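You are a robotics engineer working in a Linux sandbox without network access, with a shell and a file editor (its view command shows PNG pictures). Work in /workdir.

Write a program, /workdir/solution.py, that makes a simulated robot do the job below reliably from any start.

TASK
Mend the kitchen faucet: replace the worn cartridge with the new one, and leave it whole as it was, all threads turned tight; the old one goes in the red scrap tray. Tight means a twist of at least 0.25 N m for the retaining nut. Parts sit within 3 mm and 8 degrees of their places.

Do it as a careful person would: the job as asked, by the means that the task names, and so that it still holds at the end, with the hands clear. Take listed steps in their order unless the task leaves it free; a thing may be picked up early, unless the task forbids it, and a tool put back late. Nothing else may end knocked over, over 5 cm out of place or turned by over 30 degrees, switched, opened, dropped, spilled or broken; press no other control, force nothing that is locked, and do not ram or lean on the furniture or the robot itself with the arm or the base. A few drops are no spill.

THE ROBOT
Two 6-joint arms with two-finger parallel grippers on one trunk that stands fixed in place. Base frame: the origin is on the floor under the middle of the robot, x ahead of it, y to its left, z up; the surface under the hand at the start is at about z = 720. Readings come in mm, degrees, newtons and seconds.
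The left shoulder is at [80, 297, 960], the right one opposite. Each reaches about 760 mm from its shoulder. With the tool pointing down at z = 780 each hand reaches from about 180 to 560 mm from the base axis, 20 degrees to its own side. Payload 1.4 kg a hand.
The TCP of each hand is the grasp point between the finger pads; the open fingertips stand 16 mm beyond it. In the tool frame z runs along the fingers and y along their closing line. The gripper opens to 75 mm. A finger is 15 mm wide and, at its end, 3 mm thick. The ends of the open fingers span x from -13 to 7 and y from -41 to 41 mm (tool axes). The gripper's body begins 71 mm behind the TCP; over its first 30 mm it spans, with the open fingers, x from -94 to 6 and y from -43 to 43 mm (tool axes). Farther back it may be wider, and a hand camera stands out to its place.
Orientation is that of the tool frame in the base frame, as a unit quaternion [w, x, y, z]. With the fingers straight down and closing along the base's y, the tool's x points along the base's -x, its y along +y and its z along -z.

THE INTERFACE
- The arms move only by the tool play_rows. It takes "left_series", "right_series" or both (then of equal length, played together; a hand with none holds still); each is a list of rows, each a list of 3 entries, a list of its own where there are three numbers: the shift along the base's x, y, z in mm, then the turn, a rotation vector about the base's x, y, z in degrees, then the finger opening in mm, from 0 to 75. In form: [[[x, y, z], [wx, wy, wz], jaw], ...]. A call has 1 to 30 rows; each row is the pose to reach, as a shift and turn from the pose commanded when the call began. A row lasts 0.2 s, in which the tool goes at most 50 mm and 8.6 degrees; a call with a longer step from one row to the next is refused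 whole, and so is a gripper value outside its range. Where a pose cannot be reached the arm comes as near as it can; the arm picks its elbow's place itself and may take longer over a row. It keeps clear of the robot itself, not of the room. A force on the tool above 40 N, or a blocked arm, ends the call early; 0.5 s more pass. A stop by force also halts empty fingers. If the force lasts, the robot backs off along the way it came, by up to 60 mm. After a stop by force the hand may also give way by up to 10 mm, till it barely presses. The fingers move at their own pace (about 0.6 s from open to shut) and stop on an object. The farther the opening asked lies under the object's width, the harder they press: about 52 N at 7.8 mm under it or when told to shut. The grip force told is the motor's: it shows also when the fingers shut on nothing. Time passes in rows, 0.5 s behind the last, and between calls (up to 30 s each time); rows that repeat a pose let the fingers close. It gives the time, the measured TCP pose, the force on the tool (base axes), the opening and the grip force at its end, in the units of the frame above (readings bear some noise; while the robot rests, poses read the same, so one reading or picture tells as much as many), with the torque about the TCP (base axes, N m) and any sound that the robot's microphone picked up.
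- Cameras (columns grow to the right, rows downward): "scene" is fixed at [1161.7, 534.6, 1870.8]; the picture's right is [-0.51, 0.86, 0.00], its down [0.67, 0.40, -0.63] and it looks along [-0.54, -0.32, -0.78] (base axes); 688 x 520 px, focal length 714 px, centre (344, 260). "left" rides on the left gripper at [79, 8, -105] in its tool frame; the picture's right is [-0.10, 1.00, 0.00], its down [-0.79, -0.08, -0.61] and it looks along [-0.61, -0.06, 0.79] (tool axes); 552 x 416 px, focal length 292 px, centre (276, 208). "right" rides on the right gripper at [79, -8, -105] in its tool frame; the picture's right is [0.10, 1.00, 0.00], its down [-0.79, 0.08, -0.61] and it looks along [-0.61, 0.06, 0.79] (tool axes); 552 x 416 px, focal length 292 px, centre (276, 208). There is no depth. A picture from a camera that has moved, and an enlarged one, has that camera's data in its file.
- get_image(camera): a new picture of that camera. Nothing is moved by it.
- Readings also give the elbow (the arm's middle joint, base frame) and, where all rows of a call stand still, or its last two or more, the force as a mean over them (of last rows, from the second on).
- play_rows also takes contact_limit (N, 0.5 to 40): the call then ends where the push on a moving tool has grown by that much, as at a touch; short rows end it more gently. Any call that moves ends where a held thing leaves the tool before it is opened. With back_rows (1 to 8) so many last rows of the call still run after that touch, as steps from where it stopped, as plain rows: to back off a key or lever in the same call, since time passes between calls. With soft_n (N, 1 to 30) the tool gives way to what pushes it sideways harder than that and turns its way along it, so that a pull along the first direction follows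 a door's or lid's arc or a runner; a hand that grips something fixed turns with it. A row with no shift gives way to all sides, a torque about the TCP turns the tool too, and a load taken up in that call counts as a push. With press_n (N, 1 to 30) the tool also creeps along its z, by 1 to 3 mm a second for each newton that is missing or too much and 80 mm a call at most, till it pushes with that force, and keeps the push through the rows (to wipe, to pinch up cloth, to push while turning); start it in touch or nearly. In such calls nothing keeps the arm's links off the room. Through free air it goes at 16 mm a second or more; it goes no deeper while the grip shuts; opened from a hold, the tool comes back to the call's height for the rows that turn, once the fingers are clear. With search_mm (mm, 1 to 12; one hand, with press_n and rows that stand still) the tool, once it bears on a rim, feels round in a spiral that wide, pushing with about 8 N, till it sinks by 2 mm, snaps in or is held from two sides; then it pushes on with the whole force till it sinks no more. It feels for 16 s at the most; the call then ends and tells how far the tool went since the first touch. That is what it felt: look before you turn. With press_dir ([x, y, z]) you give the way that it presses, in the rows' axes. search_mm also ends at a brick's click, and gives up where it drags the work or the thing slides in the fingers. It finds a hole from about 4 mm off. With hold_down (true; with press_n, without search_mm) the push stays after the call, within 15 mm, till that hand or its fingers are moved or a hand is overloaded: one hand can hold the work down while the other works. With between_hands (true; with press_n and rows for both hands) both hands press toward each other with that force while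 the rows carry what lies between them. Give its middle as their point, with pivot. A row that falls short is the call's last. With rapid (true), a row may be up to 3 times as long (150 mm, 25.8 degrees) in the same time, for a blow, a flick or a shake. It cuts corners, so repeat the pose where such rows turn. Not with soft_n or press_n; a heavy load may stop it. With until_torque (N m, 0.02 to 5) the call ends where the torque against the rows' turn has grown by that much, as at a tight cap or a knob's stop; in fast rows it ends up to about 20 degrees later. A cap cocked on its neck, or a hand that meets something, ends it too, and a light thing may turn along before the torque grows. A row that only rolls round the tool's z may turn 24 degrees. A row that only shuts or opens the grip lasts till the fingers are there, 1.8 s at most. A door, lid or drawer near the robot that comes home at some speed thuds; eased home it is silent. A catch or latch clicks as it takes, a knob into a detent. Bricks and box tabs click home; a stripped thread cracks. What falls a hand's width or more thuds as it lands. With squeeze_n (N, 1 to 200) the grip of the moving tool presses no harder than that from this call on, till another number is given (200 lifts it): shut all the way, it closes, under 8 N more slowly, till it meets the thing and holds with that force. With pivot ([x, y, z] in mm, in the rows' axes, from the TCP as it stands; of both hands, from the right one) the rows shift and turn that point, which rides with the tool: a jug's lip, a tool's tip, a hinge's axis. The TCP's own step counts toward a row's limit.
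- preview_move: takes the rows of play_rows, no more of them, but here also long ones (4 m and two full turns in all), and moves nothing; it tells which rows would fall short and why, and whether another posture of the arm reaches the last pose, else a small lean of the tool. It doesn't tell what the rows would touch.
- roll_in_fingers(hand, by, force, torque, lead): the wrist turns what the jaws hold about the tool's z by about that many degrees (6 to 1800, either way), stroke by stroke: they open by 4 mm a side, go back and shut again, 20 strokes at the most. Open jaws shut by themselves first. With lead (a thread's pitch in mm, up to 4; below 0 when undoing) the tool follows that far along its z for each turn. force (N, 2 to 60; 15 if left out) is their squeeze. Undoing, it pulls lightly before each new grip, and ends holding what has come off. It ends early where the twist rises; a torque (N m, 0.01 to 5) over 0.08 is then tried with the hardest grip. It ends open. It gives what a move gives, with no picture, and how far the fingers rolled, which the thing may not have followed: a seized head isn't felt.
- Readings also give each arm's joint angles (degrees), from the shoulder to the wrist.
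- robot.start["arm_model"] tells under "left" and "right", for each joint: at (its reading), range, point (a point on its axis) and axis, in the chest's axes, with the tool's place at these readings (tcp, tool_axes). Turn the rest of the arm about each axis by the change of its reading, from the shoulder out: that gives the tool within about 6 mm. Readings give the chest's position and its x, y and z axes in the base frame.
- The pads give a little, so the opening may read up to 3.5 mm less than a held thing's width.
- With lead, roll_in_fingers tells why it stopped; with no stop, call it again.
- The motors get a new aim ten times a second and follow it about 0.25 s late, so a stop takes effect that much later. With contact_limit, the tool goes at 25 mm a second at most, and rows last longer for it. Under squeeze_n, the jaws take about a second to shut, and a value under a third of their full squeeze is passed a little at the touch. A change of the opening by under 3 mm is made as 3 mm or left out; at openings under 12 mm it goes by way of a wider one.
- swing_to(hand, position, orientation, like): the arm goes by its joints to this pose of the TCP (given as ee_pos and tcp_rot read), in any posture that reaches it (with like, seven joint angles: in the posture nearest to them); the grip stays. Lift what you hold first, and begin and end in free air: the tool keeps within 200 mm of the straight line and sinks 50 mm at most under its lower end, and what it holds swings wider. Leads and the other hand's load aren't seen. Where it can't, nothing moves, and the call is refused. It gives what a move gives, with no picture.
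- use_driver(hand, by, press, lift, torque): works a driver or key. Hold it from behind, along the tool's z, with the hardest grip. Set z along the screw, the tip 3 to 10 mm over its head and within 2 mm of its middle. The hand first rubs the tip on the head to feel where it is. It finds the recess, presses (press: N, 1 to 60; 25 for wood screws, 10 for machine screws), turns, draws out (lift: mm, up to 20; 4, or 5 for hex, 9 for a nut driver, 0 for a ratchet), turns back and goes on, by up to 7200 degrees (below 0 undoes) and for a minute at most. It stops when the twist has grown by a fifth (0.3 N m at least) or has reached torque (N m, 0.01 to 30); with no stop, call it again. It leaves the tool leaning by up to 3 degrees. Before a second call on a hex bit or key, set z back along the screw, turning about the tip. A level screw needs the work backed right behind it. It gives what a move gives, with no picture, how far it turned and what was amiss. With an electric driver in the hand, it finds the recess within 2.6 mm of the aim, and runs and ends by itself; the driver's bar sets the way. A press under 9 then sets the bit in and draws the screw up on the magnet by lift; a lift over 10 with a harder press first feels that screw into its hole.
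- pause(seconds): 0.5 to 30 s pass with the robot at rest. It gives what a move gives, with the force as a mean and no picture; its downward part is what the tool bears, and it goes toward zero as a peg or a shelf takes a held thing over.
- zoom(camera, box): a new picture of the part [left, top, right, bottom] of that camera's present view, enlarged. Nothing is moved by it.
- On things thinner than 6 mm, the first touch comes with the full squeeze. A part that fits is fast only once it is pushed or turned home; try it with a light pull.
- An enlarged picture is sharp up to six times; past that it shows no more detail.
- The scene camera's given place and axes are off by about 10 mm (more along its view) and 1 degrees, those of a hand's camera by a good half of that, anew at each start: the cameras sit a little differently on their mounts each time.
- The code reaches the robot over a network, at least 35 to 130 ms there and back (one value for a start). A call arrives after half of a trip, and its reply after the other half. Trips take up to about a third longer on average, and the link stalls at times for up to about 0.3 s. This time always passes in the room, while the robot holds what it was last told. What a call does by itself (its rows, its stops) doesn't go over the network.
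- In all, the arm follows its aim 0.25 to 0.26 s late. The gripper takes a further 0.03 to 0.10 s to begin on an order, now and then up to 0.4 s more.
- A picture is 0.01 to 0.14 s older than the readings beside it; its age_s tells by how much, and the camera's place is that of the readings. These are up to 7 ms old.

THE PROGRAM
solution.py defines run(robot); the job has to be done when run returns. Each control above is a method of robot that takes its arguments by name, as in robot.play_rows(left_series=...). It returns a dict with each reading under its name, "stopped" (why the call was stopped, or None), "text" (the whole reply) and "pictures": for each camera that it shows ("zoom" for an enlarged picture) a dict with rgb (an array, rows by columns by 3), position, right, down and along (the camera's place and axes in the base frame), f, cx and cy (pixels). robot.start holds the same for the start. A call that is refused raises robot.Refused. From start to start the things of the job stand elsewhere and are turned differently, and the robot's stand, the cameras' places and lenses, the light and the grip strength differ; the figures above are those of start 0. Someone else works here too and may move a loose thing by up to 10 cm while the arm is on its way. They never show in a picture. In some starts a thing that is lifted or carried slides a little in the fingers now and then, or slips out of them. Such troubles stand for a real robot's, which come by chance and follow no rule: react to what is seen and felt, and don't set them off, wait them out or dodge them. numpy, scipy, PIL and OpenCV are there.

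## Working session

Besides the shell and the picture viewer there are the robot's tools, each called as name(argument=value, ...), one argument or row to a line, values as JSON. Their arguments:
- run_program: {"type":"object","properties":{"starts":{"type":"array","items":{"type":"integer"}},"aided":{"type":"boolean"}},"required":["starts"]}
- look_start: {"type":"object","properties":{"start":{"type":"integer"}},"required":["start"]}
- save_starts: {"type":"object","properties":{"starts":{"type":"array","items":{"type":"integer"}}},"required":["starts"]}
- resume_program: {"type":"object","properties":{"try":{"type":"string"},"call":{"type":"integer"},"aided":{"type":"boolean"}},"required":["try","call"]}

Start 0 reads:
t: 0.0
left_ee_pos: [301.5, 255.7, 978.1]
left_tcp_rot: [0.002, 0.002, 1.0, -0.001]
left_ft_force: [0.1, -0.1, -0.3]
left_moment: [-0.04, -0.01, 0.01]
left_finger_gap: 75.0
left_gripper_force: 0.0
left_joint angles: [8.8, 3.5, 0.0, 101.4, 74.9, 89.9, 8.6]
left_elbow: [96.0, 294.1, 1224.0]
right_ee_pos: [268.9, -48.8, 978.5]
right_tcp_rot: [0.0, -0.002, 1.0, 0.004]
right_ft_force: [0.9, 0.1, 0.0]
right_moment: [0.02, -0.01, 0.0]
right_finger_gap: 75.0
right_gripper_force: 0.1
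right_joint angles: [44.7, 18.4, 0.0, 83.5, 77.9, 89.7, 44.5]
right_elbow: [132.9, -227.1, 1210.0]
chest position: [0.0, 0.1, 960.1]
chest axes: [[1.0, -0.0002, 0.0], [0.0002, 1.0, 0.0], [0.0, 0.0, 1.0]]
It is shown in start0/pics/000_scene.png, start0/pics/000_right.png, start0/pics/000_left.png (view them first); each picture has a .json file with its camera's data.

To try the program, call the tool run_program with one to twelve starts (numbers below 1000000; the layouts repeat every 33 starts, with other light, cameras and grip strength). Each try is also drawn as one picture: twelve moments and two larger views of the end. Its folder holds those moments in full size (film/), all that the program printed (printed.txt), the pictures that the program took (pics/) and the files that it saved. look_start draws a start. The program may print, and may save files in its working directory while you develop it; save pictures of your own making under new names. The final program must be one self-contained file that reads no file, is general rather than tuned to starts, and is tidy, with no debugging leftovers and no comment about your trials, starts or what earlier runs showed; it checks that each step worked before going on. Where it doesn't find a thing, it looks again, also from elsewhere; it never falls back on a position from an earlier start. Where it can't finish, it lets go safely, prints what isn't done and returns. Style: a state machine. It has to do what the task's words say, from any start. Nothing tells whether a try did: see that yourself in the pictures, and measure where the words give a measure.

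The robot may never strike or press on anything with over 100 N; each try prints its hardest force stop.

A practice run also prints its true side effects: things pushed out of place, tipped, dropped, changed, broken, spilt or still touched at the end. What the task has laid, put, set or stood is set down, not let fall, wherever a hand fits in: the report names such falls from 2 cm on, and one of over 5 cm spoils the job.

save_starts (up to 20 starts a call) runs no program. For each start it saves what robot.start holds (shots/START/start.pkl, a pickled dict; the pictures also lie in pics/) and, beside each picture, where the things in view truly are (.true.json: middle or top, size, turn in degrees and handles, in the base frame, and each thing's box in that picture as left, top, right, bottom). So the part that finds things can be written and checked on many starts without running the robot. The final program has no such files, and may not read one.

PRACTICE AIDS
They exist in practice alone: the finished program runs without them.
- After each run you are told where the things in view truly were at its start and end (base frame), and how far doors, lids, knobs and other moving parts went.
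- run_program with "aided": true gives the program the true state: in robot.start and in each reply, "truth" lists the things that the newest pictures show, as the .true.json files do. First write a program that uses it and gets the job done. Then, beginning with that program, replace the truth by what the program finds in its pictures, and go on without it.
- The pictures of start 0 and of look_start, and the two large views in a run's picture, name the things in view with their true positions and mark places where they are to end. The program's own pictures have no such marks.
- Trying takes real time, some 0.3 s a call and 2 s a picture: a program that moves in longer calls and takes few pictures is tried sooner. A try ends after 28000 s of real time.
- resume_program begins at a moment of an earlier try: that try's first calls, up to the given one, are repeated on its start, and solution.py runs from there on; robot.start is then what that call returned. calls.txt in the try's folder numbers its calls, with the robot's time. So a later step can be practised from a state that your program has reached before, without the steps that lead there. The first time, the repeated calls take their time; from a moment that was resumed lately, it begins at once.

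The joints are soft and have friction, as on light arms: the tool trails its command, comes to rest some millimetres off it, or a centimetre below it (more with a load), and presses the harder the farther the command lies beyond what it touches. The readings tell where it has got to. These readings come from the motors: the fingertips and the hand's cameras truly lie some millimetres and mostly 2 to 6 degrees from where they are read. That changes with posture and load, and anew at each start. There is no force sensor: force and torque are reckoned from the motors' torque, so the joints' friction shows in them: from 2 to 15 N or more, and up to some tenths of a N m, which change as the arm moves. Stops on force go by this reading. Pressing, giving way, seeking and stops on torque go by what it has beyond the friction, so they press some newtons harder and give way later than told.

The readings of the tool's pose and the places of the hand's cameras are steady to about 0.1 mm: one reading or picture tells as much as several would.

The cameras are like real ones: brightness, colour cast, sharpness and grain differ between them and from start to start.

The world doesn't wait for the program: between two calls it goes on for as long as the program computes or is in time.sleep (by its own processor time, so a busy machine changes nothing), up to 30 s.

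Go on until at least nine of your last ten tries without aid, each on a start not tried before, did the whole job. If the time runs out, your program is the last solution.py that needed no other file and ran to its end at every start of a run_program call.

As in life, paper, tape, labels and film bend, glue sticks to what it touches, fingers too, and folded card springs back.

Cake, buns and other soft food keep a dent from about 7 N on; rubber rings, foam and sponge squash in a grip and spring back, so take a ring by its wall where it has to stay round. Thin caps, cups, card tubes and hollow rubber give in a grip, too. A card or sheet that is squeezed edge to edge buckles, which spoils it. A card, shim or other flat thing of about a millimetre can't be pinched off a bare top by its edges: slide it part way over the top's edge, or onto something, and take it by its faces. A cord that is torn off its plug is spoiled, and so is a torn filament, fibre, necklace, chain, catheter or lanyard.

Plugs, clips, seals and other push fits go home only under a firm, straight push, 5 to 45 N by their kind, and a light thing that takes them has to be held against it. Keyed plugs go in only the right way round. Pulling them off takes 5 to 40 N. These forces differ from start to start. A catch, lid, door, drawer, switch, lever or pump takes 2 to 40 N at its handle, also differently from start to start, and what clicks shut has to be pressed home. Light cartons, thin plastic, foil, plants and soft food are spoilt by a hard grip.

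```bash
cd /workdir; ls -laR . | head -50; nproc; free -g; python3 -V; python3 -c "import cv2, scipy, numpy; print(cv2.__version__, scipy.__version__, numpy.__version__)"; for f in start0/pics/*.json; do echo $f; cat $f; echo; done
```

```text
.:
total 16
drwxr-xr-x  4 agent agent 4096 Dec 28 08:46 .
drwxr-xr-x 22 root  root  4096 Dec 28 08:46 ..
drwxr-xr-x  2 agent agent 4096 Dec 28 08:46 pics
drwxr-xr-x  3 agent agent 4096 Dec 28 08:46 start0

./pics:
total 8
drwxr-xr-x 2 agent agent 4096 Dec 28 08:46 .
drwxr-xr-x 4 agent agent 4096 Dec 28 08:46 ..

./start0:
total 12
drwxr-xr-x 3 agent agent 4096 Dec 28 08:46 .
drwxr-xr-x 4 agent agent 4096 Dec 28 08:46 ..
drwxr-xr-x 2 agent agent 4096 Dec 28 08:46 pics

./start0/pics:
total 1192
drwxr-xr-x 2 agent agent   4096 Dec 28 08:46 .
drwxr-xr-x 3 agent agent   4096 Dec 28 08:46 ..
-rw-r--r-- 1 agent agent    195 Jan  1  1970 000_left.json
-rw-r--r-- 1 agent agent 289312 Jan  1  1970 000_left.png
-rw-r--r-- 1 agent agent    194 Jan  1  1970 000_right.json
-rw-r--r-- 1 agent agent 339799 Jan  1  1970 000_right.png
-rw-r--r-- 1 agent agent    194 Jan  1  1970 000_scene.json
-rw-r--r-- 1 agent agent 568911 Jan  1  1970 000_scene.png
2
               total        used        free      shared  buff/cache   available
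Mem:               3           0           3           0           0           3
Swap:              0           0           0
Python 3.13.15
4.12.0 1.16.1 2.3.5
start0/pics/000_left.json
{"position": [221.6, 264.1, 1082.1], "right": [0.1006, 0.995, -0.0015], "down": [0.7851, -0.0784, 0.6144], "along": [0.6112, -0.063, -0.789], "f": 292.2, "cx": 276.0, "cy": 208.0, "age_s": 0.045}
start0/pics/000_right.json
{"position": [190.0, -57.1, 1084.0], "right": [-0.1017, 0.9948, 0.007], "down": [0.7868, 0.0761, 0.6125], "along": [0.6087, 0.0678, -0.7905], "f": 292.2, "cx": 276.0, "cy": 208.0, "age_s": 0.03}
start0/pics/000_scene.json
{"position": [1161.7, 534.6, 1870.8], "right": [-0.5096, 0.8604, 0.0], "down": [0.6703, 0.397, -0.627], "along": [-0.5395, -0.3195, -0.779], "f": 714.3, "cx": 344.0, "cy": 260.0, "age_s": 0.066}
```

View /workdir/start0/pics/000_scene.png

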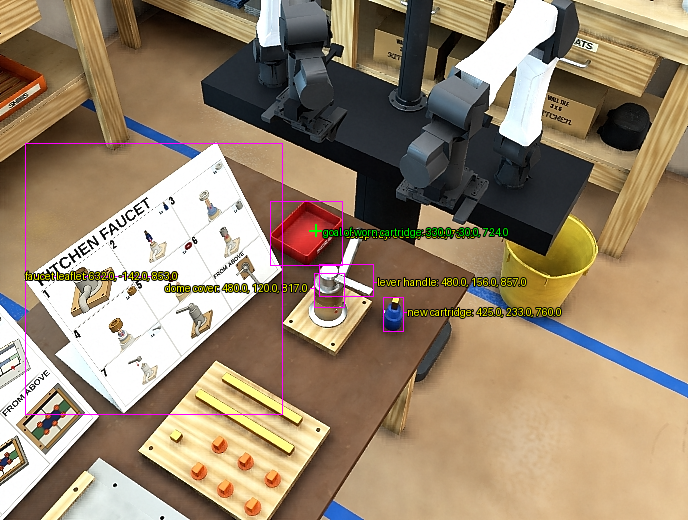

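View /workdir/start0/pics/000_right.png

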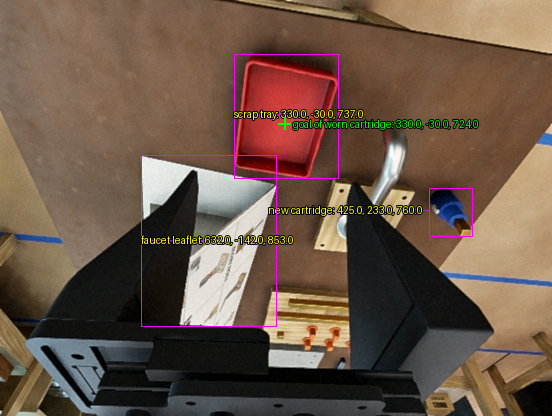

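View /workdir/start0/pics/000_left.png

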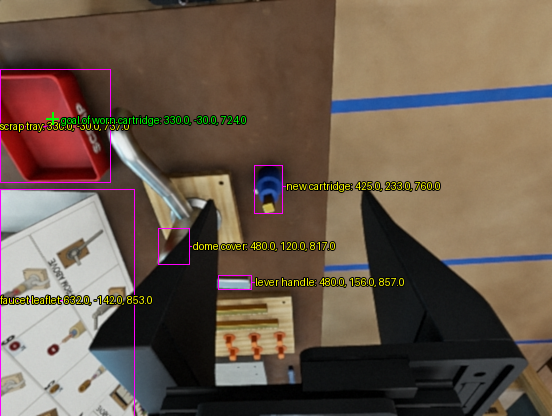

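```bash
cd /workdir; cat > solution.py <<'E'
import numpy as np, pickle
def run(robot):
    for k,v in robot.start.items():
        if k!='pictures': print(k, v)
    print([m for m in dir(robot) if not m.startswith('_')])
    for box in ([25,140,285,415],[35,240,150,340],[110,200,220,300],[160,150,270,260],[70,300,180,415],[150,250,270,360],[270,225,410,360],[300,245,380,330],[370,285,420,340]):
        r=robot.zoom(camera='scene',box=box)
        print(r['text'])
        print({k:(v.shape if k=='rgb' else v) for k,v in r['pictures']['zoom'].items()})
E
```

```text
(no output)
```

run_program(
  starts=[0],
  aided=true,
)

```text
start 0: the program ran to its end; ended at 1 s after 9 calls; force stops 0; side effects: none; picture: runs/001_start0/film.png
truly, at the start (base frame, mm): new cartridge middle [425.0, 233.0, 760.0], turned 15.0 degrees; dome cover middle [480.0, 120.0, 817.0], turned 180.0 degrees; lever handle middle [480.0, 156.0, 857.0], turned 180.0 degrees; red scrap tray top [330.0, -30.0, 724.0], turned 177.0 degrees; scrap tray middle [330.0, -30.0, 737.0], turned 177.0 degrees; faucet leaflet middle [632.0, -142.0, 853.0], turned 173.0 degrees
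truly, at the end (base frame, mm): new cartridge middle [425.0, 233.0, 760.0], turned 15.0 degrees; dome cover middle [480.0, 120.0, 817.0], turned 180.0 degrees; lever handle middle [480.0, 156.0, 857.0], turned 180.0 degrees; red scrap tray top [330.0, -30.0, 724.0], turned 177.0 degrees; scrap tray middle [330.0, -30.0, 737.0], turned 177.0 degrees; faucet leaflet middle [632.0, -142.0, 853.0], turned 173.0 degrees
': 1350.8, 'cx': 650.5, 'cy': 226.9, 'age_s': 0.079, 'rgb': (520, 688, 3)}
5.20 times; it has an f, cx and cy of its own
{'position': array([1161.7,  534.6, 1870.8]), 'right': array([-0.5096,  0.8604,  0.    ]), 'down': array([ 0.6703,  0.397 , -0.627 ]), 'along': array([-0.5395, -0.3195, -0.779 ]), 'f': 3714.6, 'cx': 1651.8, 'cy': 104.0, 'age_s': 0.046, 'rgb': (520, 688, 3)}
5.20 times; it has an f, cx and cy of its own
{'position': array([1161.7,  534.6, 1870.8]), 'right': array([-0.5096,  0.8604,  0.    ]), 'down': array([ 0.6703,  0.397 , -0.627 ]), 'along': array([-0.5395, -0.3195, -0.779 ]), 'f': 3714.6, 'cx': 1274.8, 'cy': 312.0, 'age_s': 0.07, 'rgb': (520, 688, 3)}
4.73 times; it has an f, cx and cy of its own
{'position': array([1161.7,  534.6, 1870.8]), 'right': array([-0.5096,  0.8604,  0.    ]), 'down': array([ 0.6703,  0.397 , -0.627 ]), 'along': array([-0.5395, -0.3195, -0.779 ]), 'f': 3376.9, 'cx': 953.8, 'cy': 520.0, 'age_s': 0.103, 'rgb': (520, 688, 3)}
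4.52 times; it has an f, cx and cy of its own
{'position': array([1161.7,  534.6, 1870.8]), 'right': array([-0.5096,  0.8604,  0.    ]), 'down': array([ 0.6703,  0.397 , -0.627 ]), 'along': array([-0.5395, -0.3195, -0.779 ]), 'f': 3230.1, 'cx': 1334.3, 'cy': -180.9, 'age_s': 0.07, 'rgb': (520, 688, 3)}
4.73 times; it has an f, cx and cy of its own
{'position': array([1161.7,  534.6, 1870.8]), 'right': array([-0.5096,  0.8604,  0.    ]), 'down': array([ 0.6703,  0.397 , -0.627 ]), 'along': array([-0.5395, -0.3195, -0.779 ]), 'f': 3376.9, 'cx': 977.5, 'cy': 47.3, 'age_s': 0.103, 'rgb': (520, 688, 3)}
3.85 times; it has an f, cx and cy of its own
{'position': array([1161.7,  534.6, 1870.8]), 'right': array([-0.5096,  0.8604,  0.    ]), 'down': array([ 0.6703,  0.397 , -0.627 ]), 'along': array([-0.5395, -0.3195, -0.779 ]), 'f': 2751.5, 'cx': 359.4, 'cy': 134.8, 'age_s': 0.07, 'rgb': (520, 688, 3)}
6.12 times; it has an f, cx and cy of its own
{'position': array([1161.7,  534.6, 1870.8]), 'right': array([-0.5096,  0.8604,  0.    ]), 'down': array([ 0.6703,  0.397 , -0.627 ]), 'along': array([-0.5395, -0.3195, -0.779 ]), 'f': 4370.1, 'cx': 368.5, 'cy': 91.8, 'age_s': 0.094, 'rgb': (520, 688, 3)}
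9.46 times; it has an f, cx and cy of its own
{'position': array([1161.7,  534.6, 1870.8]), 'right': array([-0.5096,  0.8604,  0.    ]), 'down': array([ 0.6703,  0.397 , -0.627 ]), 'along': array([-0.5395, -0.3195, -0.779 ]), 'f': 6753.8, 'cx': -138.2, 'cy': -236.4, 'age_s': 0.071, 'rgb': (520, 688, 3)}
```

save_starts(
  starts=[0,1,2,3,4,5,6,7,8,9,10,11,12,13,14,15,16,17,18,19],
)

```text
shots/0: start.pkl, pics/000_scene.true.json, pics/000_right.true.json, pics/000_left.true.json
shots/1: start.pkl, pics/000_scene.true.json, pics/000_right.true.json, pics/000_left.true.json
shots/2: start.pkl, pics/000_scene.true.json, pics/000_right.true.json, pics/000_left.true.json
shots/3: start.pkl, pics/000_scene.true.json, pics/000_right.true.json, pics/000_left.true.json
shots/4: start.pkl, pics/000_scene.true.json, pics/000_right.true.json, pics/000_left.true.json
shots/5: start.pkl, pics/000_scene.true.json, pics/000_right.true.json, pics/000_left.true.json
shots/6: start.pkl, pics/000_scene.true.json, pics/000_right.true.json, pics/000_left.true.json
shots/7: start.pkl, pics/000_scene.true.json, pics/000_right.true.json, pics/000_left.true.json
shots/8: start.pkl, pics/000_scene.true.json, pics/000_right.true.json, pics/000_left.true.json
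shots/9: start.pkl, pics/000_scene.true.json, pics/000_right.true.json, pics/000_left.true.json
shots/10: start.pkl, pics/000_scene.true.json, pics/000_right.true.json, pics/000_left.true.json
shots/11: start.pkl, pics/000_scene.true.json, pics/000_right.true.json, pics/000_left.true.json
shots/12: start.pkl, pics/000_scene.true.json, pics/000_right.true.json, pics/000_left.true.json
shots/13: start.pkl, pics/000_scene.true.json, pics/000_right.true.json, pics/000_left.true.json
shots/14: start.pkl, pics/000_scene.true.json, pics/000_right.true.json, pics/000_left.true.json
shots/15: start.pkl, pics/000_scene.true.json, pics/000_right.true.json, pics/000_left.true.json
shots/16: start.pkl, pics/000_scene.true.json, pics/000_right.true.json, pics/000_left.true.json
shots/17: start.pkl, pics/000_scene.true.json, pics/000_right.true.json, pics/000_left.true.json
shots/18: start.pkl, pics/000_scene.true.json, pics/000_right.true.json, pics/000_left.true.json
shots/19: start.pkl, pics/000_scene.true.json, pics/000_right.true.json, pics/000_left.true.json
```

```bash
cd /workdir; ls -R runs/001_start0; head -c 5000 runs/001_start0/printed.txt; cat runs/001_start0/calls.txt; cat shots/0/pics/000_scene.true.json
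```

```text
runs/001_start0:
calls.txt
film
film.png
pics
printed.txt
solution.py

runs/001_start0/film:
00_0s.png
01_0s.png
02_0s.png
03_0s.png
04_0s.png
05_0s.png
06_1s.png
07_1s.png
08_1s.png
09_1s.png
10_1s.png
11_1s.png

runs/001_start0/pics:
000_left.json
000_left.png
000_right.json
000_right.png
000_scene.json
000_scene.png
001_zoom.json
001_zoom.png
002_zoom.json
002_zoom.png
003_zoom.json
003_zoom.png
004_zoom.json
004_zoom.png
005_zoom.json
005_zoom.png
006_zoom.json
006_zoom.png
007_zoom.json
007_zoom.png
008_zoom.json
008_zoom.png
009_zoom.json
009_zoom.png
stopped None
text t: 0.0
left_ee_pos: [301.5, 255.7, 978.1]
left_tcp_rot: [0.002, 0.002, 1.0, -0.001]
left_ft_force: [0.1, -0.1, -0.3]
left_moment: [-0.04, -0.01, 0.01]
left_finger_gap: 75.0
left_gripper_force: 0.0
left_joint angles: [8.8, 3.5, 0.0, 101.4, 74.9, 89.9, 8.6]
left_elbow: [96.0, 294.1, 1224.0]
right_ee_pos: [268.9, -48.8, 978.5]
right_tcp_rot: [0.0, -0.002, 1.0, 0.004]
right_ft_force: [0.9, 0.1, 0.0]
right_moment: [0.02, -0.01, 0.0]
right_finger_gap: 75.0
right_gripper_force: 0.1
right_joint angles: [44.7, 18.4, 0.0, 83.5, 77.9, 89.7, 44.5]
right_elbow: [132.9, -227.1, 1210.0]
chest position: [0.0, 0.1, 960.1]
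chest axes: [[1.0, -0.0002, 0.0], [0.0002, 1.0, 0.0], [0.0, 0.0, 1.0]]
t 0.0
left_ee_pos [301.5, 255.7, 978.1]
left_tcp_rot [0.002, 0.002, 1.0, -0.001]
left_ft_force [0.1, -0.1, -0.3]
left_moment [-0.04, -0.01, 0.01]
left_finger_gap 75.0
left_gripper_force 0.0
left_joint angles [8.8, 3.5, 0.0, 101.4, 74.9, 89.9, 8.6]
left_elbow [96.0, 294.1, 1224.0]
right_ee_pos [268.9, -48.8, 978.5]
right_tcp_rot [0.0, -0.002, 1.0, 0.004]
right_ft_force [0.9, 0.1, 0.0]
right_moment [0.02, -0.01, 0.0]
right_finger_gap 75.0
right_gripper_force 0.1
right_joint angles [44.7, 18.4, 0.0, 83.5, 77.9, 89.7, 44.5]
right_elbow [132.9, -227.1, 1210.0]
chest position [0.0, 0.1, 960.1]
chest axes [[1.0, -0.0002, 0.0], [0.0002, 1.0, 0.0], [0.0, 0.0, 1.0]]
truth [{'name': 'new cartridge', 'centre': [425.0, 233.0, 760.0], 'size': [35.0, 38.0, 80.0], 'yaw': 15.0, 'tilt': 0, 'foot_top_z': [720.0, 800.0]}, {'name': 'dome cover', 'centre': [480.0, 120.0, 817.0], 'size': [56.0, 56.0, 45.0], 'yaw': 180.0, 'tilt': 0, 'foot_top_z': [794.0, 839.0]}, {'name': 'lever handle', 'centre': [480.0, 156.0, 857.0], 'size': [36.0, 108.0, 33.0], 'yaw': 180.0, 'tilt': 3, 'foot_top_z': [837.0, 876.0]}, {'name': 'red scrap tray', 'top': [330.0, -30.0, 724.0], 'size': [116.0, 86.0], 'yaw': 177.0}, {'name': 'scrap tray', 'centre': [330.0, -30.0, 737.0], 'size': [130.0, 100.0, 35.0], 'yaw': 177.0, 'tilt': 0, 'foot_top_z': [720.0, 755.0]}, {'name': 'faucet leaflet', 'centre': [632.0, -142.0, 853.0], 'size': [420.0, 193.0, 265.0], 'yaw': 173.0, 'tilt': 0, 'foot_top_z': [720.0, 985.0]}]
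arm_model {'left': {'at': [8.8, 3.45, 0.01, 101.45, 74.92, 89.89, 8.59], 'range': [[-148.0, 173.0], [-88.0, 118.0], [0.0, 0.0], [2.0, 175.0], [-88.0, 88.0], [2.0, 178.0], [-118.0, 118.0]], 'point': [[60.0, 300.0, -40.9], [79.8, 296.9, 0.0], [79.8, 296.9, 0.0], [95.5, 294.5, 263.5], [344.7, 255.9, 258.5], [384.0, 249.8, 184.6], [345.0, 255.8, 149.2]], 'axis': [[0.0, 0.0, -1.0], [0.153, 0.9882, 0.0], [0.0, 0.0, 0.0], [0.153, 0.9882, 0.0], [0.153, 0.9882, 0.0], [0.9882, -0.153, 0.0031], [-0.0028, 0.0023, 1.0]], 'slides': [False, False, False, False, False, False, False], 'tcp': [301.4, 255.7, 18.1], 'tool_axes': [[-1.0, 0.0036, -0.0028], [0.0036, 1.0, -0.0023], [0.0028, -0.0023, -1.0]]}, 'right': {'at': [44.72, 18.43, 0.0, 83.45, 77.87, 89.72, 44.51], 'range': [[-148.0, 173.0], [-88.0, 118.0], [0.0, 0.0], [2.0, 175.0], [-88.0, 88.0], [2.0, 178.0], [-118.0, 118.0]], 'point': [[60.0, -300.0, -40.9], [74.2, -285.9, 0.0], [74.2, -285.9, 0.0], [133.5, -227.2, 250.5], [312.6, -49.8, 258.7], [340.9, -21.8, 184.9], [312.9, -49.4, 149.4]], 'axis': [[0.0, 0.0, 1.0], [-0.7036, 0.7106, 0.0], [0.0, 0.0, 0.0], [-0.7036, 0.7106, 0.0], [-0.7036, 0.7106, 0.0], [-0.7106, -0.7036, -0.0043], [-0.0003, 0.0065, -1.0]], 'slides': [False, False, False, False, False, False, False], 'tcp': [268.8, -48.7, 18.5], 'tool_axes': [[-1.0, -0.0037, 0.0003], [-0.0037, 1.0, 0.0065], [-0.0003, 0.0065, -1.0]]}}
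['Refused', 'start']
1.89 times; it has an f, cx and cy of its own
{'position': array([1161.7,  534.6, 1870.8]), 'right': array([-0.5096,  0.8604,  0.    ]), 'down': array([ 0.6703,  0.397 , -0.627 ]), 'along': array([-0.5395, -0.3195, -0.779 ]), 'f': 1350.8, 'cx': 650.5, 'cy': 226.9, 'age_s': 0.079, 'rgb': (520, 688, 3)}
5.20 times; it has an f, cx and cy of its own
{'position': array([1161.7,  534.6, 1870.8]), 'right': array([-0.5096,  0.8604,  0.    ]), 'down': array([ 0.6703,  0.397 , -0.627 ]), 'along': array([-0.5395, -0.3195, -0.779 ]), 'f': 3714.6, 'cx': 1651.8, 'cy': 104.0, 'age_s': 0.046, 'rgb': (520, 688, 3)}
5.20 times; it has an f, cx and cy of its own
{'position': array([1161.7,  534.6, 1870.8]), 'right': array([-0.5096,  0.8604,  0.    ]), 'down': array([ 0.6703,  0.397 , -0.627 ]), 'along': array([-0.5395, -0.3195, -0.779 ]), 'f': 3714.6, 'cx': 1274.8, 'cy': 312.0, 'age_s': 0.07, 'rgb': (520, 688, 3)}
4.73 times; it has an f, cx and cy of its own
{'position': array([1161.7,  534.6, 1870.8]), 'right': array([-0.5096,  0.8604,  0.    ]), 'down': array([ 0.6703,  0.397 , -0.627 ]), 'along': array([-0.5395, -0.3195, -0.779 ]), 'f': 3376.9, 'cx': 953.8, 'cy': 520.0, 'age_s': 0.103, 'rgb': (520, 688, 3)}
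4.52 times; it has an f, cx and cy of its own
{'position': array([1161.7,  534.6, 1870.8]), 'right': array([-0.5096,  0.8604,  0.    ]), 'down': array([ 0.6703,  0.397 , -0.627 ]), 'along'1 0.1 s zoom
2 0.2 s zoom
3 0.3 s zoom
4 0.4 s zoom
5 0.5 s zoom
6 0.6 s zoom
7 0.7 s zoom
8 0.8 s zoom
9 0.9 s zoom
{"time_s": 0.0, "things": [{"name": "new cartridge", "centre": [425.0, 233.0, 760.0], "size": [35.0, 38.0, 80.0], "yaw": 15.0, "tilt": 0, "foot_top_z": [720.0, 800.0], "box": [383, 297, 403, 331]}, {"name": "dome cover", "centre": [480.0, 120.0, 817.0], "size": [56.0, 56.0, 45.0], "yaw": 180.0, "tilt": 0, "foot_top_z": [794.0, 839.0], "box": [314, 273, 344, 307]}, {"name": "lever handle", "centre": [480.0, 156.0, 857.0], "size": [36.0, 108.0, 33.0], "yaw": 180.0, "tilt": 3, "foot_top_z": [837.0, 876.0], "box": [319, 264, 373, 296]}, {"name": "red scrap tray", "top": [330.0, -30.0, 724.0], "size": [116.0, 86.0], "yaw": 177.0}, {"name": "scrap tray", "centre": [330.0, -30.0, 737.0], "size": [130.0, 100.0, 35.0], "yaw": 177.0, "tilt": 0, "foot_top_z": [720.0, 755.0], "box": [270, 201, 342, 265]}, {"name": "faucet leaflet", "centre": [632.0, -142.0, 853.0], "size": [420.0, 193.0, 265.0], "yaw": 173.0, "tilt": 0, "foot_top_z": [720.0, 985.0], "box": [25, 143, 282, 414]}]}
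```

View /workdir/runs/001_start0/pics/001_zoom.png

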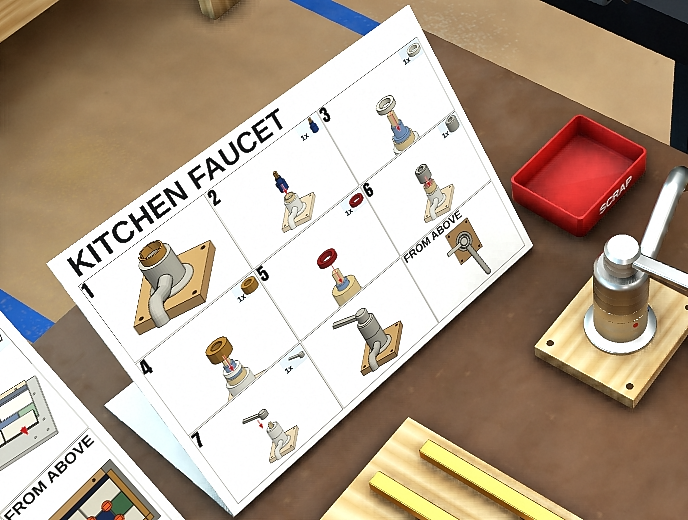

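View /workdir/runs/001_start0/pics/002_zoom.png

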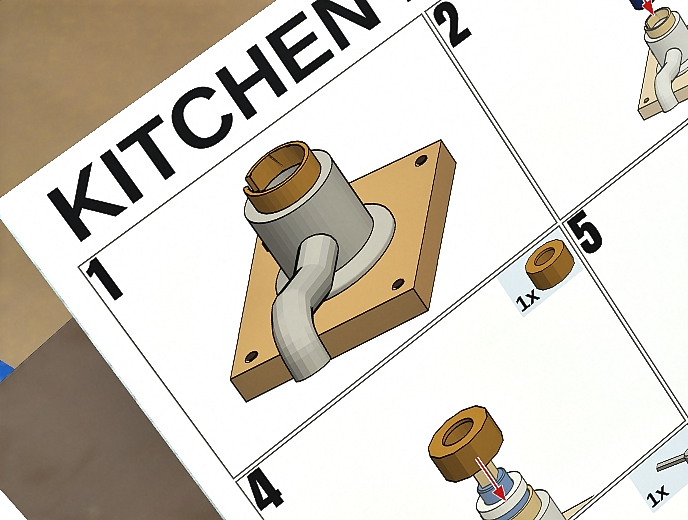

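View /workdir/runs/001_start0/pics/003_zoom.png

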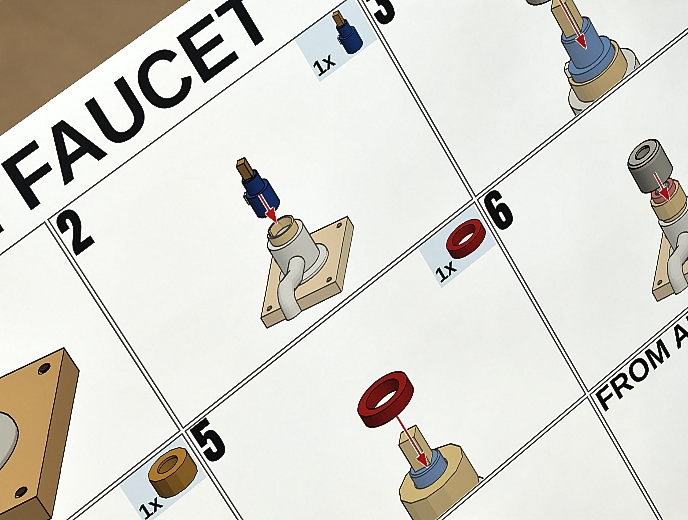

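View /workdir/runs/001_start0/pics/004_zoom.png

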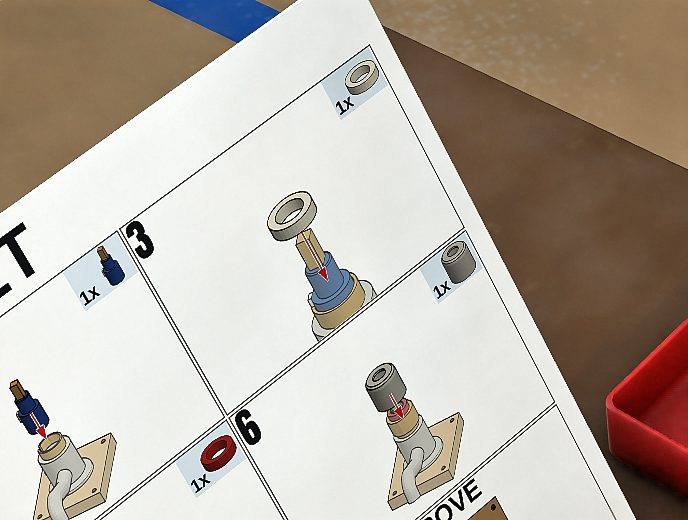

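View /workdir/runs/001_start0/pics/005_zoom.png

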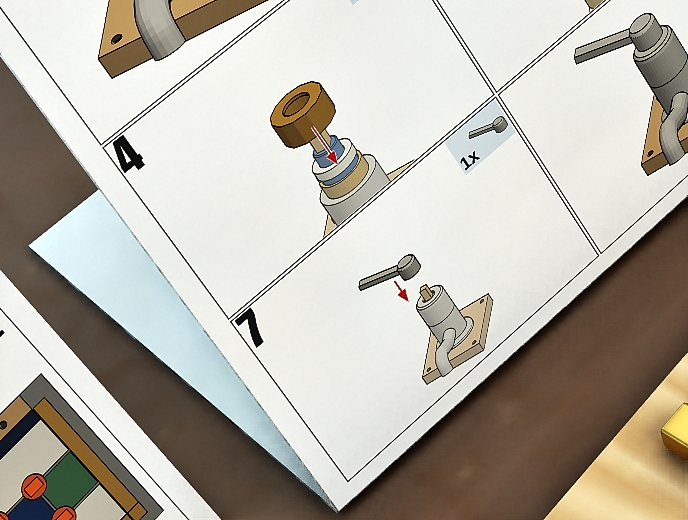

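View /workdir/runs/001_start0/pics/006_zoom.png

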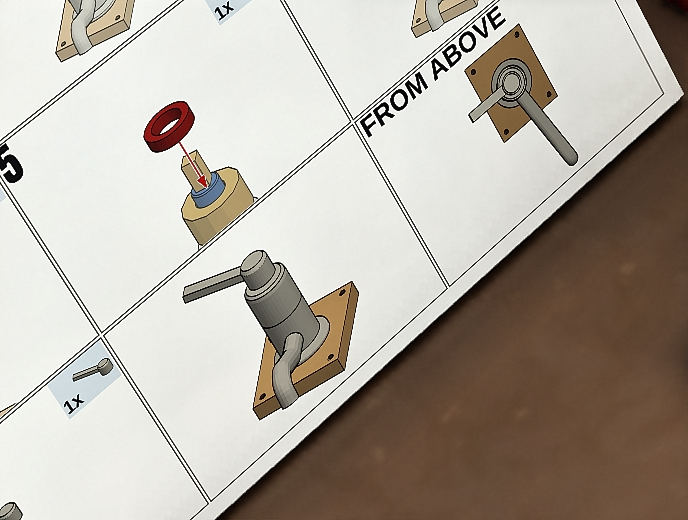

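View /workdir/runs/001_start0/pics/008_zoom.png

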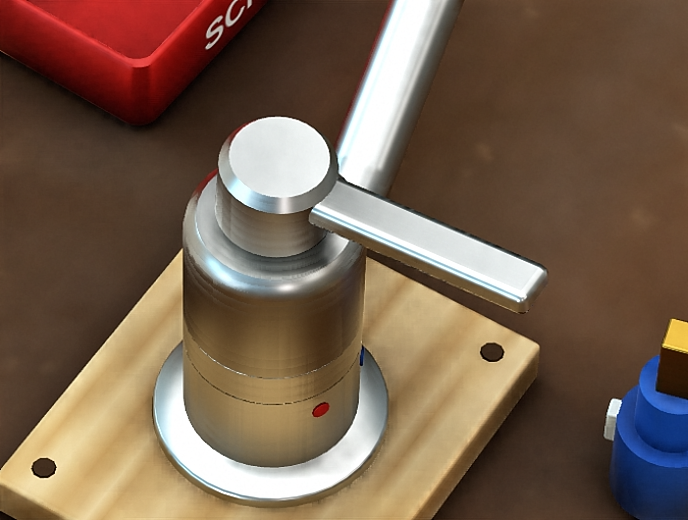

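View /workdir/runs/001_start0/pics/009_zoom.png

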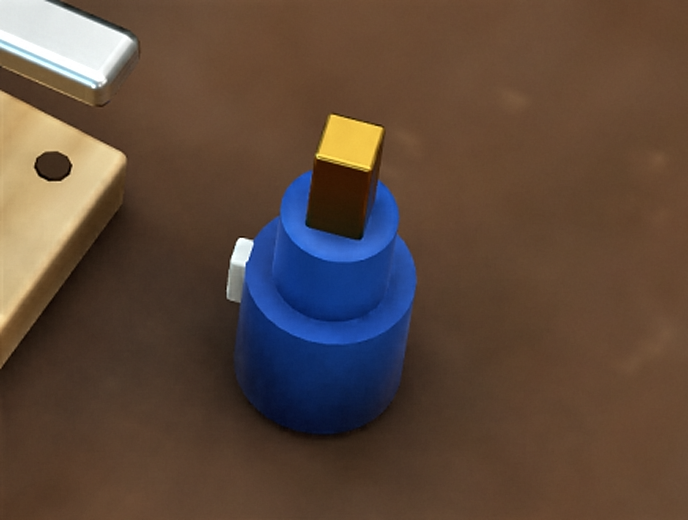

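```bash
cd /workdir; mkdir -p tmp; cat > tmp/m.py <<'E'
import cv2, numpy as np, json, pickle
for cam in ('scene','left','right'):
    ims=[]
    for s in range(20):
        im=cv2.imread(f'shots/{s}/pics/000_{cam}.png')
        im=cv2.resize(im,(400,302),interpolation=cv2.INTER_AREA)
        cv2.putText(im,str(s),(5,25),0,1,(0,255,0),2)
        ims.append(im)
    cv2.imwrite(f'tmp/all_{cam}.png',np.vstack([np.hstack(ims[i*5:i*5+5]) for i in range(4)]))
for s in range(20):
    d=pickle.load(open(f'shots/{s}/start.pkl','rb'))
    t={}
    for cam in ('scene','left','right'):
        for th in json.load(open(f'shots/{s}/pics/000_{cam}.true.json'))['things']:
            t[th['name']]=th
    print(s,d['left_ee_pos'],d['right_ee_pos'],d['chest position'],d['pictures']['scene']['position'],d['pictures']['scene']['f'],d['pictures']['left']['f'],d['pictures']['right']['f'])
    for k,v in t.items():
        if k=='red scrap tray': continue
        print('    ',k,v.get('centre'),v['size'],v['yaw'],v.get('foot_top_z'))
E
python3 tmp/m.py
```

```text
0 [301.5, 255.7, 978.1] [268.9, -48.8, 978.5] [0.0, 0.1, 960.1] [1161.7  534.6 1870.8] 714.3 292.2 292.2
     new cartridge [425.0, 233.0, 760.0] [35.0, 38.0, 80.0] 15.0 [720.0, 800.0]
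     dome cover [480.0, 120.0, 817.0] [56.0, 56.0, 45.0] 180.0 [794.0, 839.0]
     lever handle [480.0, 156.0, 857.0] [36.0, 108.0, 33.0] 180.0 [837.0, 876.0]
     scrap tray [330.0, -30.0, 737.0] [130.0, 100.0, 35.0] 177.0 [720.0, 755.0]
     faucet leaflet [632.0, -142.0, 853.0] [420.0, 193.0, 265.0] 173.0 [720.0, 985.0]
1 [344.7, 193.7, 978.5] [271.1, -32.6, 978.3] [-0.1, -0.1, 959.8] [ 819.4  566.4 1480.8] 679.7 292.2 292.2
     new cartridge [424.0, -4.0, 760.0] [35.0, 38.0, 80.0] -120.0 [720.0, 800.0]
     dome cover [430.0, 120.0, 817.0] [56.0, 56.0, 45.0] 180.0 [794.0, 839.0]
     lever handle [430.0, 156.0, 857.0] [36.0, 108.0, 33.0] 180.0 [837.0, 876.0]
     scrap tray [280.0, -30.0, 737.0] [130.0, 100.0, 35.0] 177.0 [720.0, 755.0]
     short edge trim [657.0, 125.0, 740.0] [166.0, 16.0, 24.0] -90.0 [728.0, 752.0]
     faucet leaflet [572.0, -237.0, 853.0] [420.0, 193.0, 265.0] -174.0 [720.0, 985.0]
     long edge trim [709.0, 125.0, 740.0] [203.0, 16.0, 24.0] -90.0 [728.0, 752.0]
2 [334.5, 284.6, 978.1] [270.6, -21.0, 979.0] [0.0, 0.0, 960.0] [1195.9  249.1 1407.1] 686.6 292.2 292.2
     new cartridge [654.0, 59.0, 760.0] [35.0, 38.0, 80.0] -60.0 [720.0, 800.0]
     dome cover [530.0, 170.0, 817.0] [56.0, 56.0, 45.0] 180.0 [794.0, 839.0]
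     lever handle [530.0, 206.0, 857.0] [36.0, 108.0, 33.0] 180.0 [837.0, 876.0]
     scrap tray [380.0, 20.0, 737.0] [130.0, 100.0, 35.0] 177.0 [720.0, 755.0]
     faucet leaflet [627.0, -190.0, 853.0] [420.0, 193.0, 265.0] 176.0 [720.0, 985.0]
3 [323.5, 321.2, 1011.0] [272.8, -28.3, 978.4] [-0.1, -0.0, 959.9] [1343.2  636.4 1663.8] 714.3 292.2 292.2
     new cartridge [698.0, 76.0, 760.0] [35.0, 38.0, 80.0] -36.0 [720.0, 800.0]
     dome cover [530.0, 220.0, 817.0] [56.0, 56.0, 45.0] 180.0 [794.0, 839.0]
     lever handle [530.0, 256.0, 857.0] [36.0, 108.0, 33.0] 180.0 [837.0, 876.0]
     scrap tray [380.0, 70.0, 737.0] [130.0, 100.0, 35.0] 177.0 [720.0, 755.0]
     faucet leaflet [662.0, -116.0, 853.0] [420.0, 193.0, 265.0] -178.0 [720.0, 985.0]
4 [318.2, 234.2, 978.1] [265.4, -68.6, 1017.8] [-0.1, -0.1, 960.1] [ 985.8  370.4 1463.1] 668.6 292.2 292.2
     new cartridge [471.0, -42.0, 760.0] [35.0, 38.0, 80.0] 8.0 [720.0, 800.0]
     dome cover [430.0, 120.0, 817.0] [56.0, 56.0, 45.0] 180.0 [794.0, 839.0]
     lever handle [430.0, 156.0, 857.0] [36.0, 108.0, 33.0] 180.0 [837.0, 876.0]
     scrap tray [280.0, -30.0, 737.0] [130.0, 100.0, 35.0] 177.0 [720.0, 755.0]
     faucet leaflet [543.0, -231.0, 853.0] [420.0, 193.0, 265.0] -176.0 [720.0, 985.0]
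     short edge trim [657.0, 125.0, 740.0] [166.0, 16.0, 24.0] -90.0 [728.0, 752.0]
5 [304.7, 253.3, 1018.9] [262.7, -75.7, 978.4] [0.1, 0.1, 959.8] [1118.3  437.3 1388. ] 626.4 292.2 292.2
     new cartridge [512.0, 29.0, 760.0] [35.0, 38.0, 80.0] 135.0 [720.0, 800.0]
     dome cover [430.0, 120.0, 817.0] [56.0, 56.0, 45.0] 180.0 [794.0, 839.0]
     lever handle [430.0, 156.0, 857.0] [36.0, 108.0, 33.0] 180.0 [837.0, 876.0]
     scrap tray [280.0, -30.0, 737.0] [130.0, 100.0, 35.0] 177.0 [720.0, 755.0]
     faucet leaflet [596.0, -275.0, 853.0] [420.0, 193.0, 265.0] 167.0 [720.0, 985.0]
6 [305.8, 250.3, 1008.0] [272.6, -27.9, 978.6] [0.0, -0.0, 960.1] [1257.6  285.6 1365.5] 683.0 292.2 292.2
     new cartridge [669.0, 116.0, 760.0] [35.0, 38.0, 80.0] -84.0 [720.0, 800.0]
     dome cover [530.0, 220.0, 817.0] [56.0, 56.0, 45.0] 180.0 [794.0, 839.0]
     lever handle [530.0, 256.0, 857.0] [36.0, 108.0, 33.0] 180.0 [837.0, 876.0]
     scrap tray [380.0, 70.0, 737.0] [130.0, 100.0, 35.0] 177.0 [720.0, 755.0]
     faucet leaflet [669.0, -116.0, 853.0] [420.0, 193.0, 265.0] 175.0 [720.0, 985.0]
7 [354.4, 236.2, 978.3] [270.9, -31.2, 978.5] [-0.0, 0.0, 960.2] [ 988.2  301.7 1512. ] 701.1 292.2 292.2
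     new cartridge [641.0, 63.0, 760.0] [35.0, 38.0, 80.0] -28.0 [720.0, 800.0]
     dome cover [530.0, 170.0, 817.0] [56.0, 56.0, 45.0] 180.0 [794.0, 839.0]
     lever handle [530.0, 206.0, 857.0] [36.0, 108.0, 33.0] 180.0 [837.0, 876.0]
     scrap tray [380.0, 20.0, 737.0] [130.0, 100.0, 35.0] 177.0 [720.0, 755.0]
     faucet leaflet [525.0, -170.0, 853.0] [420.0, 193.0, 265.0] 177.0 [720.0, 985.0]
8 [343.4, 196.3, 978.3] [267.2, -52.0, 978.7] [0.0, 0.2, 960.0] [ 905.3  504.8 1484.4] 714.3 292.2 292.2
     new cartridge [491.0, -35.0, 760.0] [35.0, 38.0, 80.0] 146.0 [720.0, 800.0]
     dome cover [530.0, 120.0, 817.0] [56.0, 56.0, 45.0] 180.0 [794.0, 839.0]
     lever handle [530.0, 156.0, 857.0] [36.0, 108.0, 33.0] 180.0 [837.0, 876.0]
     scrap tray [380.0, -30.0, 737.0] [130.0, 100.0, 35.0] 177.0 [720.0, 755.0]
     faucet leaflet [560.0, -206.0, 853.0] [420.0, 193.0, 265.0] -179.0 [720.0, 985.0]
9 [328.7, 220.2, 999.7] [263.5, -76.7, 977.9] [-0.0, 0.1, 959.9] [-191.7  313.8 1332.5] 714.3 292.2 292.2
     new cartridge [510.0, -19.0, 760.0] [35.0, 38.0, 80.0] -135.0 [720.0, 800.0]
     dome cover [430.0, 120.0, 817.0] [56.0, 56.0, 45.0] 180.0 [794.0, 839.0]
     lever handle [430.0, 156.0, 857.0] [36.0, 108.0, 33.0] 180.0 [837.0, 876.0]
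     scrap tray [280.0, -30.0, 737.0] [130.0, 100.0, 35.0] 177.0 [720.0, 755.0]
     faucet leaflet [589.0, -223.0, 853.0] [420.0, 193.0, 265.0] -173.0 [720.0, 985.0]
     short edge trim [657.0, 125.0, 740.0] [166.0, 16.0, 24.0] -90.0 [728.0, 752.0]
10 [292.5, 161.2, 1003.4] [268.2, -54.9, 978.7] [-0.0, -0.0, 960.1] [1143.7  331.9 1332.5] 687.1 292.2 292.2
     new cartridge [560.0, 4.0, 760.0] [35.0, 38.0, 80.0] -127.0 [720.0, 800.0]
     dome cover [430.0, 120.0, 817.0] [56.0, 56.0, 45.0] 180.0 [794.0, 839.0]
     lever handle [430.0, 156.0, 857.0] [36.0, 108.0, 33.0] -180.0 [837.0, 876.0]
     scrap tray [280.0, -30.0, 737.0] [130.0, 100.0, 35.0] 177.0 [720.0, 755.0]
     faucet leaflet [586.0, -223.0, 853.0] [420.0, 193.0, 265.0] -176.0 [720.0, 985.0]
     short edge trim [657.0, 125.0, 740.0] [166.0, 16.0, 24.0] -90.0 [728.0, 752.0]
11 [254.0, 469.3, 978.2] [300.4, -148.6, 977.9] [-0.0, 0.0, 959.9] [1002.4  444.8 1632. ] 557.3 292.2 292.2
     new cartridge [506.0, -81.0, 760.0] [35.0, 38.0, 80.0] -58.0 [720.0, 800.0]
     dome cover [530.0, 70.0, 817.0] [56.0, 56.0, 45.0] 180.0 [794.0, 839.0]
     lever handle [530.0, 106.0, 857.0] [36.0, 108.0, 33.0] 180.0 [837.0, 876.0]
     scrap tray [380.0, -80.0, 737.0] [130.0, 100.0, 35.0] 177.0 [720.0, 755.0]
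     faucet leaflet [693.0, -285.0, 853.0] [420.0, 193.0, 265.0] -178.0 [720.0, 985.0]
12 [282.7, 274.1, 978.5] [267.8, -50.2, 978.6] [-0.0, 0.1, 960.0] [1028.8  270.7 1400.5] 694.7 292.2 292.2
     new cartridge [600.0, 0.0, 760.0] [35.0, 38.0, 80.0] -115.0 [720.0, 800.0]
     dome cover [430.0, 170.0, 817.0] [56.0, 56.0, 45.0] 180.0 [794.0, 839.0]
     lever handle [430.0, 206.0, 857.0] [36.0, 108.0, 33.0] 180.0 [837.0, 876.0]
     scrap tray [280.0, 20.0, 737.0] [130.0, 100.0, 35.0] 177.0 [720.0, 755.0]
     faucet leaflet [422.0, -178.0, 853.0] [420.0, 193.0, 265.0] 171.0 [720.0, 985.0]
13 [303.3, 137.7, 1004.6] [262.0, -81.3, 1015.6] [-0.0, -0.1, 960.0] [1114.3  350.2 1315.5] 687.1 292.2 292.2
     new cartridge [601.0, -100.0, 760.0] [35.0, 38.0, 80.0] 16.0 [720.0, 800.0]
     dome cover [480.0, 70.0, 817.0] [56.0, 56.0, 45.0] 180.0 [794.0, 839.0]
     lever handle [480.0, 106.0, 857.0] [36.0, 108.0, 33.0] 180.0 [837.0, 876.0]
     scrap tray [461.0, -67.0, 737.0] [130.0, 100.0, 35.0] -85.0 [720.0, 755.0]
     faucet leaflet [563.0, -275.0, 853.0] [420.0, 193.0, 265.0] -177.0 [720.0, 985.0]
14 [234.9, 488.1, 977.0] [262.4, -80.7, 1001.9] [0.1, -0.1, 960.0] [1201.3  222.2 1336.5] 676.2 292.2 292.2
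     new cartridge [624.0, -56.0, 760.0] [35.0, 38.0, 80.0] -112.0 [720.0, 800.0]
     dome cover [430.0, 120.0, 817.0] [56.0, 56.0, 45.0] 180.0 [794.0, 839.0]
     lever handle [430.0, 156.0, 857.0] [36.0, 108.0, 33.0] 180.0 [837.0, 876.0]
     scrap tray [461.0, -25.0, 737.0] [130.0, 100.0, 35.0] -170.0 [720.0, 755.0]
     faucet leaflet [531.0, -236.0, 853.0] [420.0, 193.0, 265.0] 178.0 [720.0, 985.0]
15 [366.4, 217.0, 978.3] [267.8, -58.6, 978.2] [-0.0, 0.0, 960.0] [1353.   578.3 1555.3] 714.3 292.2 292.2
     new cartridge [591.0, 16.0, 760.0] [35.0, 38.0, 80.0] 176.0 [720.0, 800.0]
     dome cover [480.0, 120.0, 817.0] [56.0, 56.0, 45.0] 180.0 [794.0, 839.0]
     lever handle [480.0, 156.0, 857.0] [36.0, 108.0, 33.0] -180.0 [837.0, 876.0]
     scrap tray [330.0, -30.0, 737.0] [130.0, 100.0, 35.0] 177.0 [720.0, 755.0]
     faucet leaflet [568.0, -260.0, 853.0] [420.0, 193.0, 265.0] 179.0 [720.0, 985.0]
     short edge trim [707.0, 125.0, 740.0] [166.0, 16.0, 24.0] -90.0 [728.0, 752.0]
16 [293.0, 159.6, 978.3] [310.9, -118.5, 978.7] [-0.0, -0.2, 960.0] [1043.7  398.5 1441.7] 668.5 292.2 292.2
     new cartridge [675.0, -60.0, 760.0] [35.0, 38.0, 80.0] -159.0 [720.0, 800.0]
     dome cover [480.0, 120.0, 817.0] [56.0, 56.0, 45.0] 180.0 [794.0, 839.0]
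     lever handle [480.0, 156.0, 857.0] [36.0, 108.0, 33.0] 180.0 [837.0, 876.0]
     scrap tray [330.0, -30.0, 737.0] [130.0, 100.0, 35.0] 177.0 [720.0, 755.0]
     faucet leaflet [578.0, -239.0, 853.0] [420.0, 193.0, 265.0] -178.0 [720.0, 985.0]
17 [283.3, 276.8, 978.2] [272.9, 1.7, 978.5] [-0.1, 0.0, 960.0] [ 952.7  671.7 1882.4] 714.3 292.2 292.2
     new cartridge [330.0, 268.0, 760.0] [35.0, 38.0, 80.0] 98.0 [720.0, 800.0]
     dome cover [430.0, 170.0, 817.0] [56.0, 56.0, 45.0] 180.0 [794.0, 839.0]
     lever handle [430.0, 206.0, 857.0] [36.0, 108.0, 33.0] -180.0 [837.0, 876.0]
     scrap tray [280.0, 20.0, 737.0] [130.0, 100.0, 35.0] 177.0 [720.0, 755.0]
     faucet leaflet [500.0, -167.0, 853.0] [420.0, 193.0, 265.0] -180.0 [720.0, 985.0]
18 [237.3, 486.4, 977.5] [267.2, -59.9, 978.1] [-0.1, -0.0, 960.0] [1154.4  480.1 1328.7] 609.3 292.2 292.2
     new cartridge [522.0, -88.0, 760.0] [35.0, 38.0, 80.0] 71.0 [720.0, 800.0]
     dome cover [480.0, 120.0, 817.0] [56.0, 56.0, 45.0] 180.0 [794.0, 839.0]
     lever handle [480.0, 156.0, 857.0] [36.0, 108.0, 33.0] 180.0 [837.0, 876.0]
     scrap tray [330.0, -30.0, 737.0] [130.0, 100.0, 35.0] 177.0 [720.0, 755.0]
     faucet leaflet [565.0, -235.0, 853.0] [420.0, 193.0, 265.0] -178.0 [720.0, 985.0]
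19 [292.7, 160.2, 977.9] [269.1, -47.9, 978.3] [0.1, 0.1, 959.9] [1035.3  490.2 1416.8] 662.8 292.2 292.2
     new cartridge [619.0, 76.0, 760.0] [35.0, 38.0, 80.0] 112.0 [720.0, 800.0]
     dome cover [480.0, 120.0, 817.0] [56.0, 56.0, 45.0] 180.0 [794.0, 839.0]
     lever handle [480.0, 156.0, 857.0] [36.0, 108.0, 33.0] 180.0 [837.0, 876.0]
     scrap tray [527.0, -38.0, 737.0] [130.0, 100.0, 35.0] 94.0 [720.0, 755.0]
     faucet leaflet [604.0, -245.0, 853.0] [420.0, 193.0, 265.0] -178.0 [720.0, 985.0]
```

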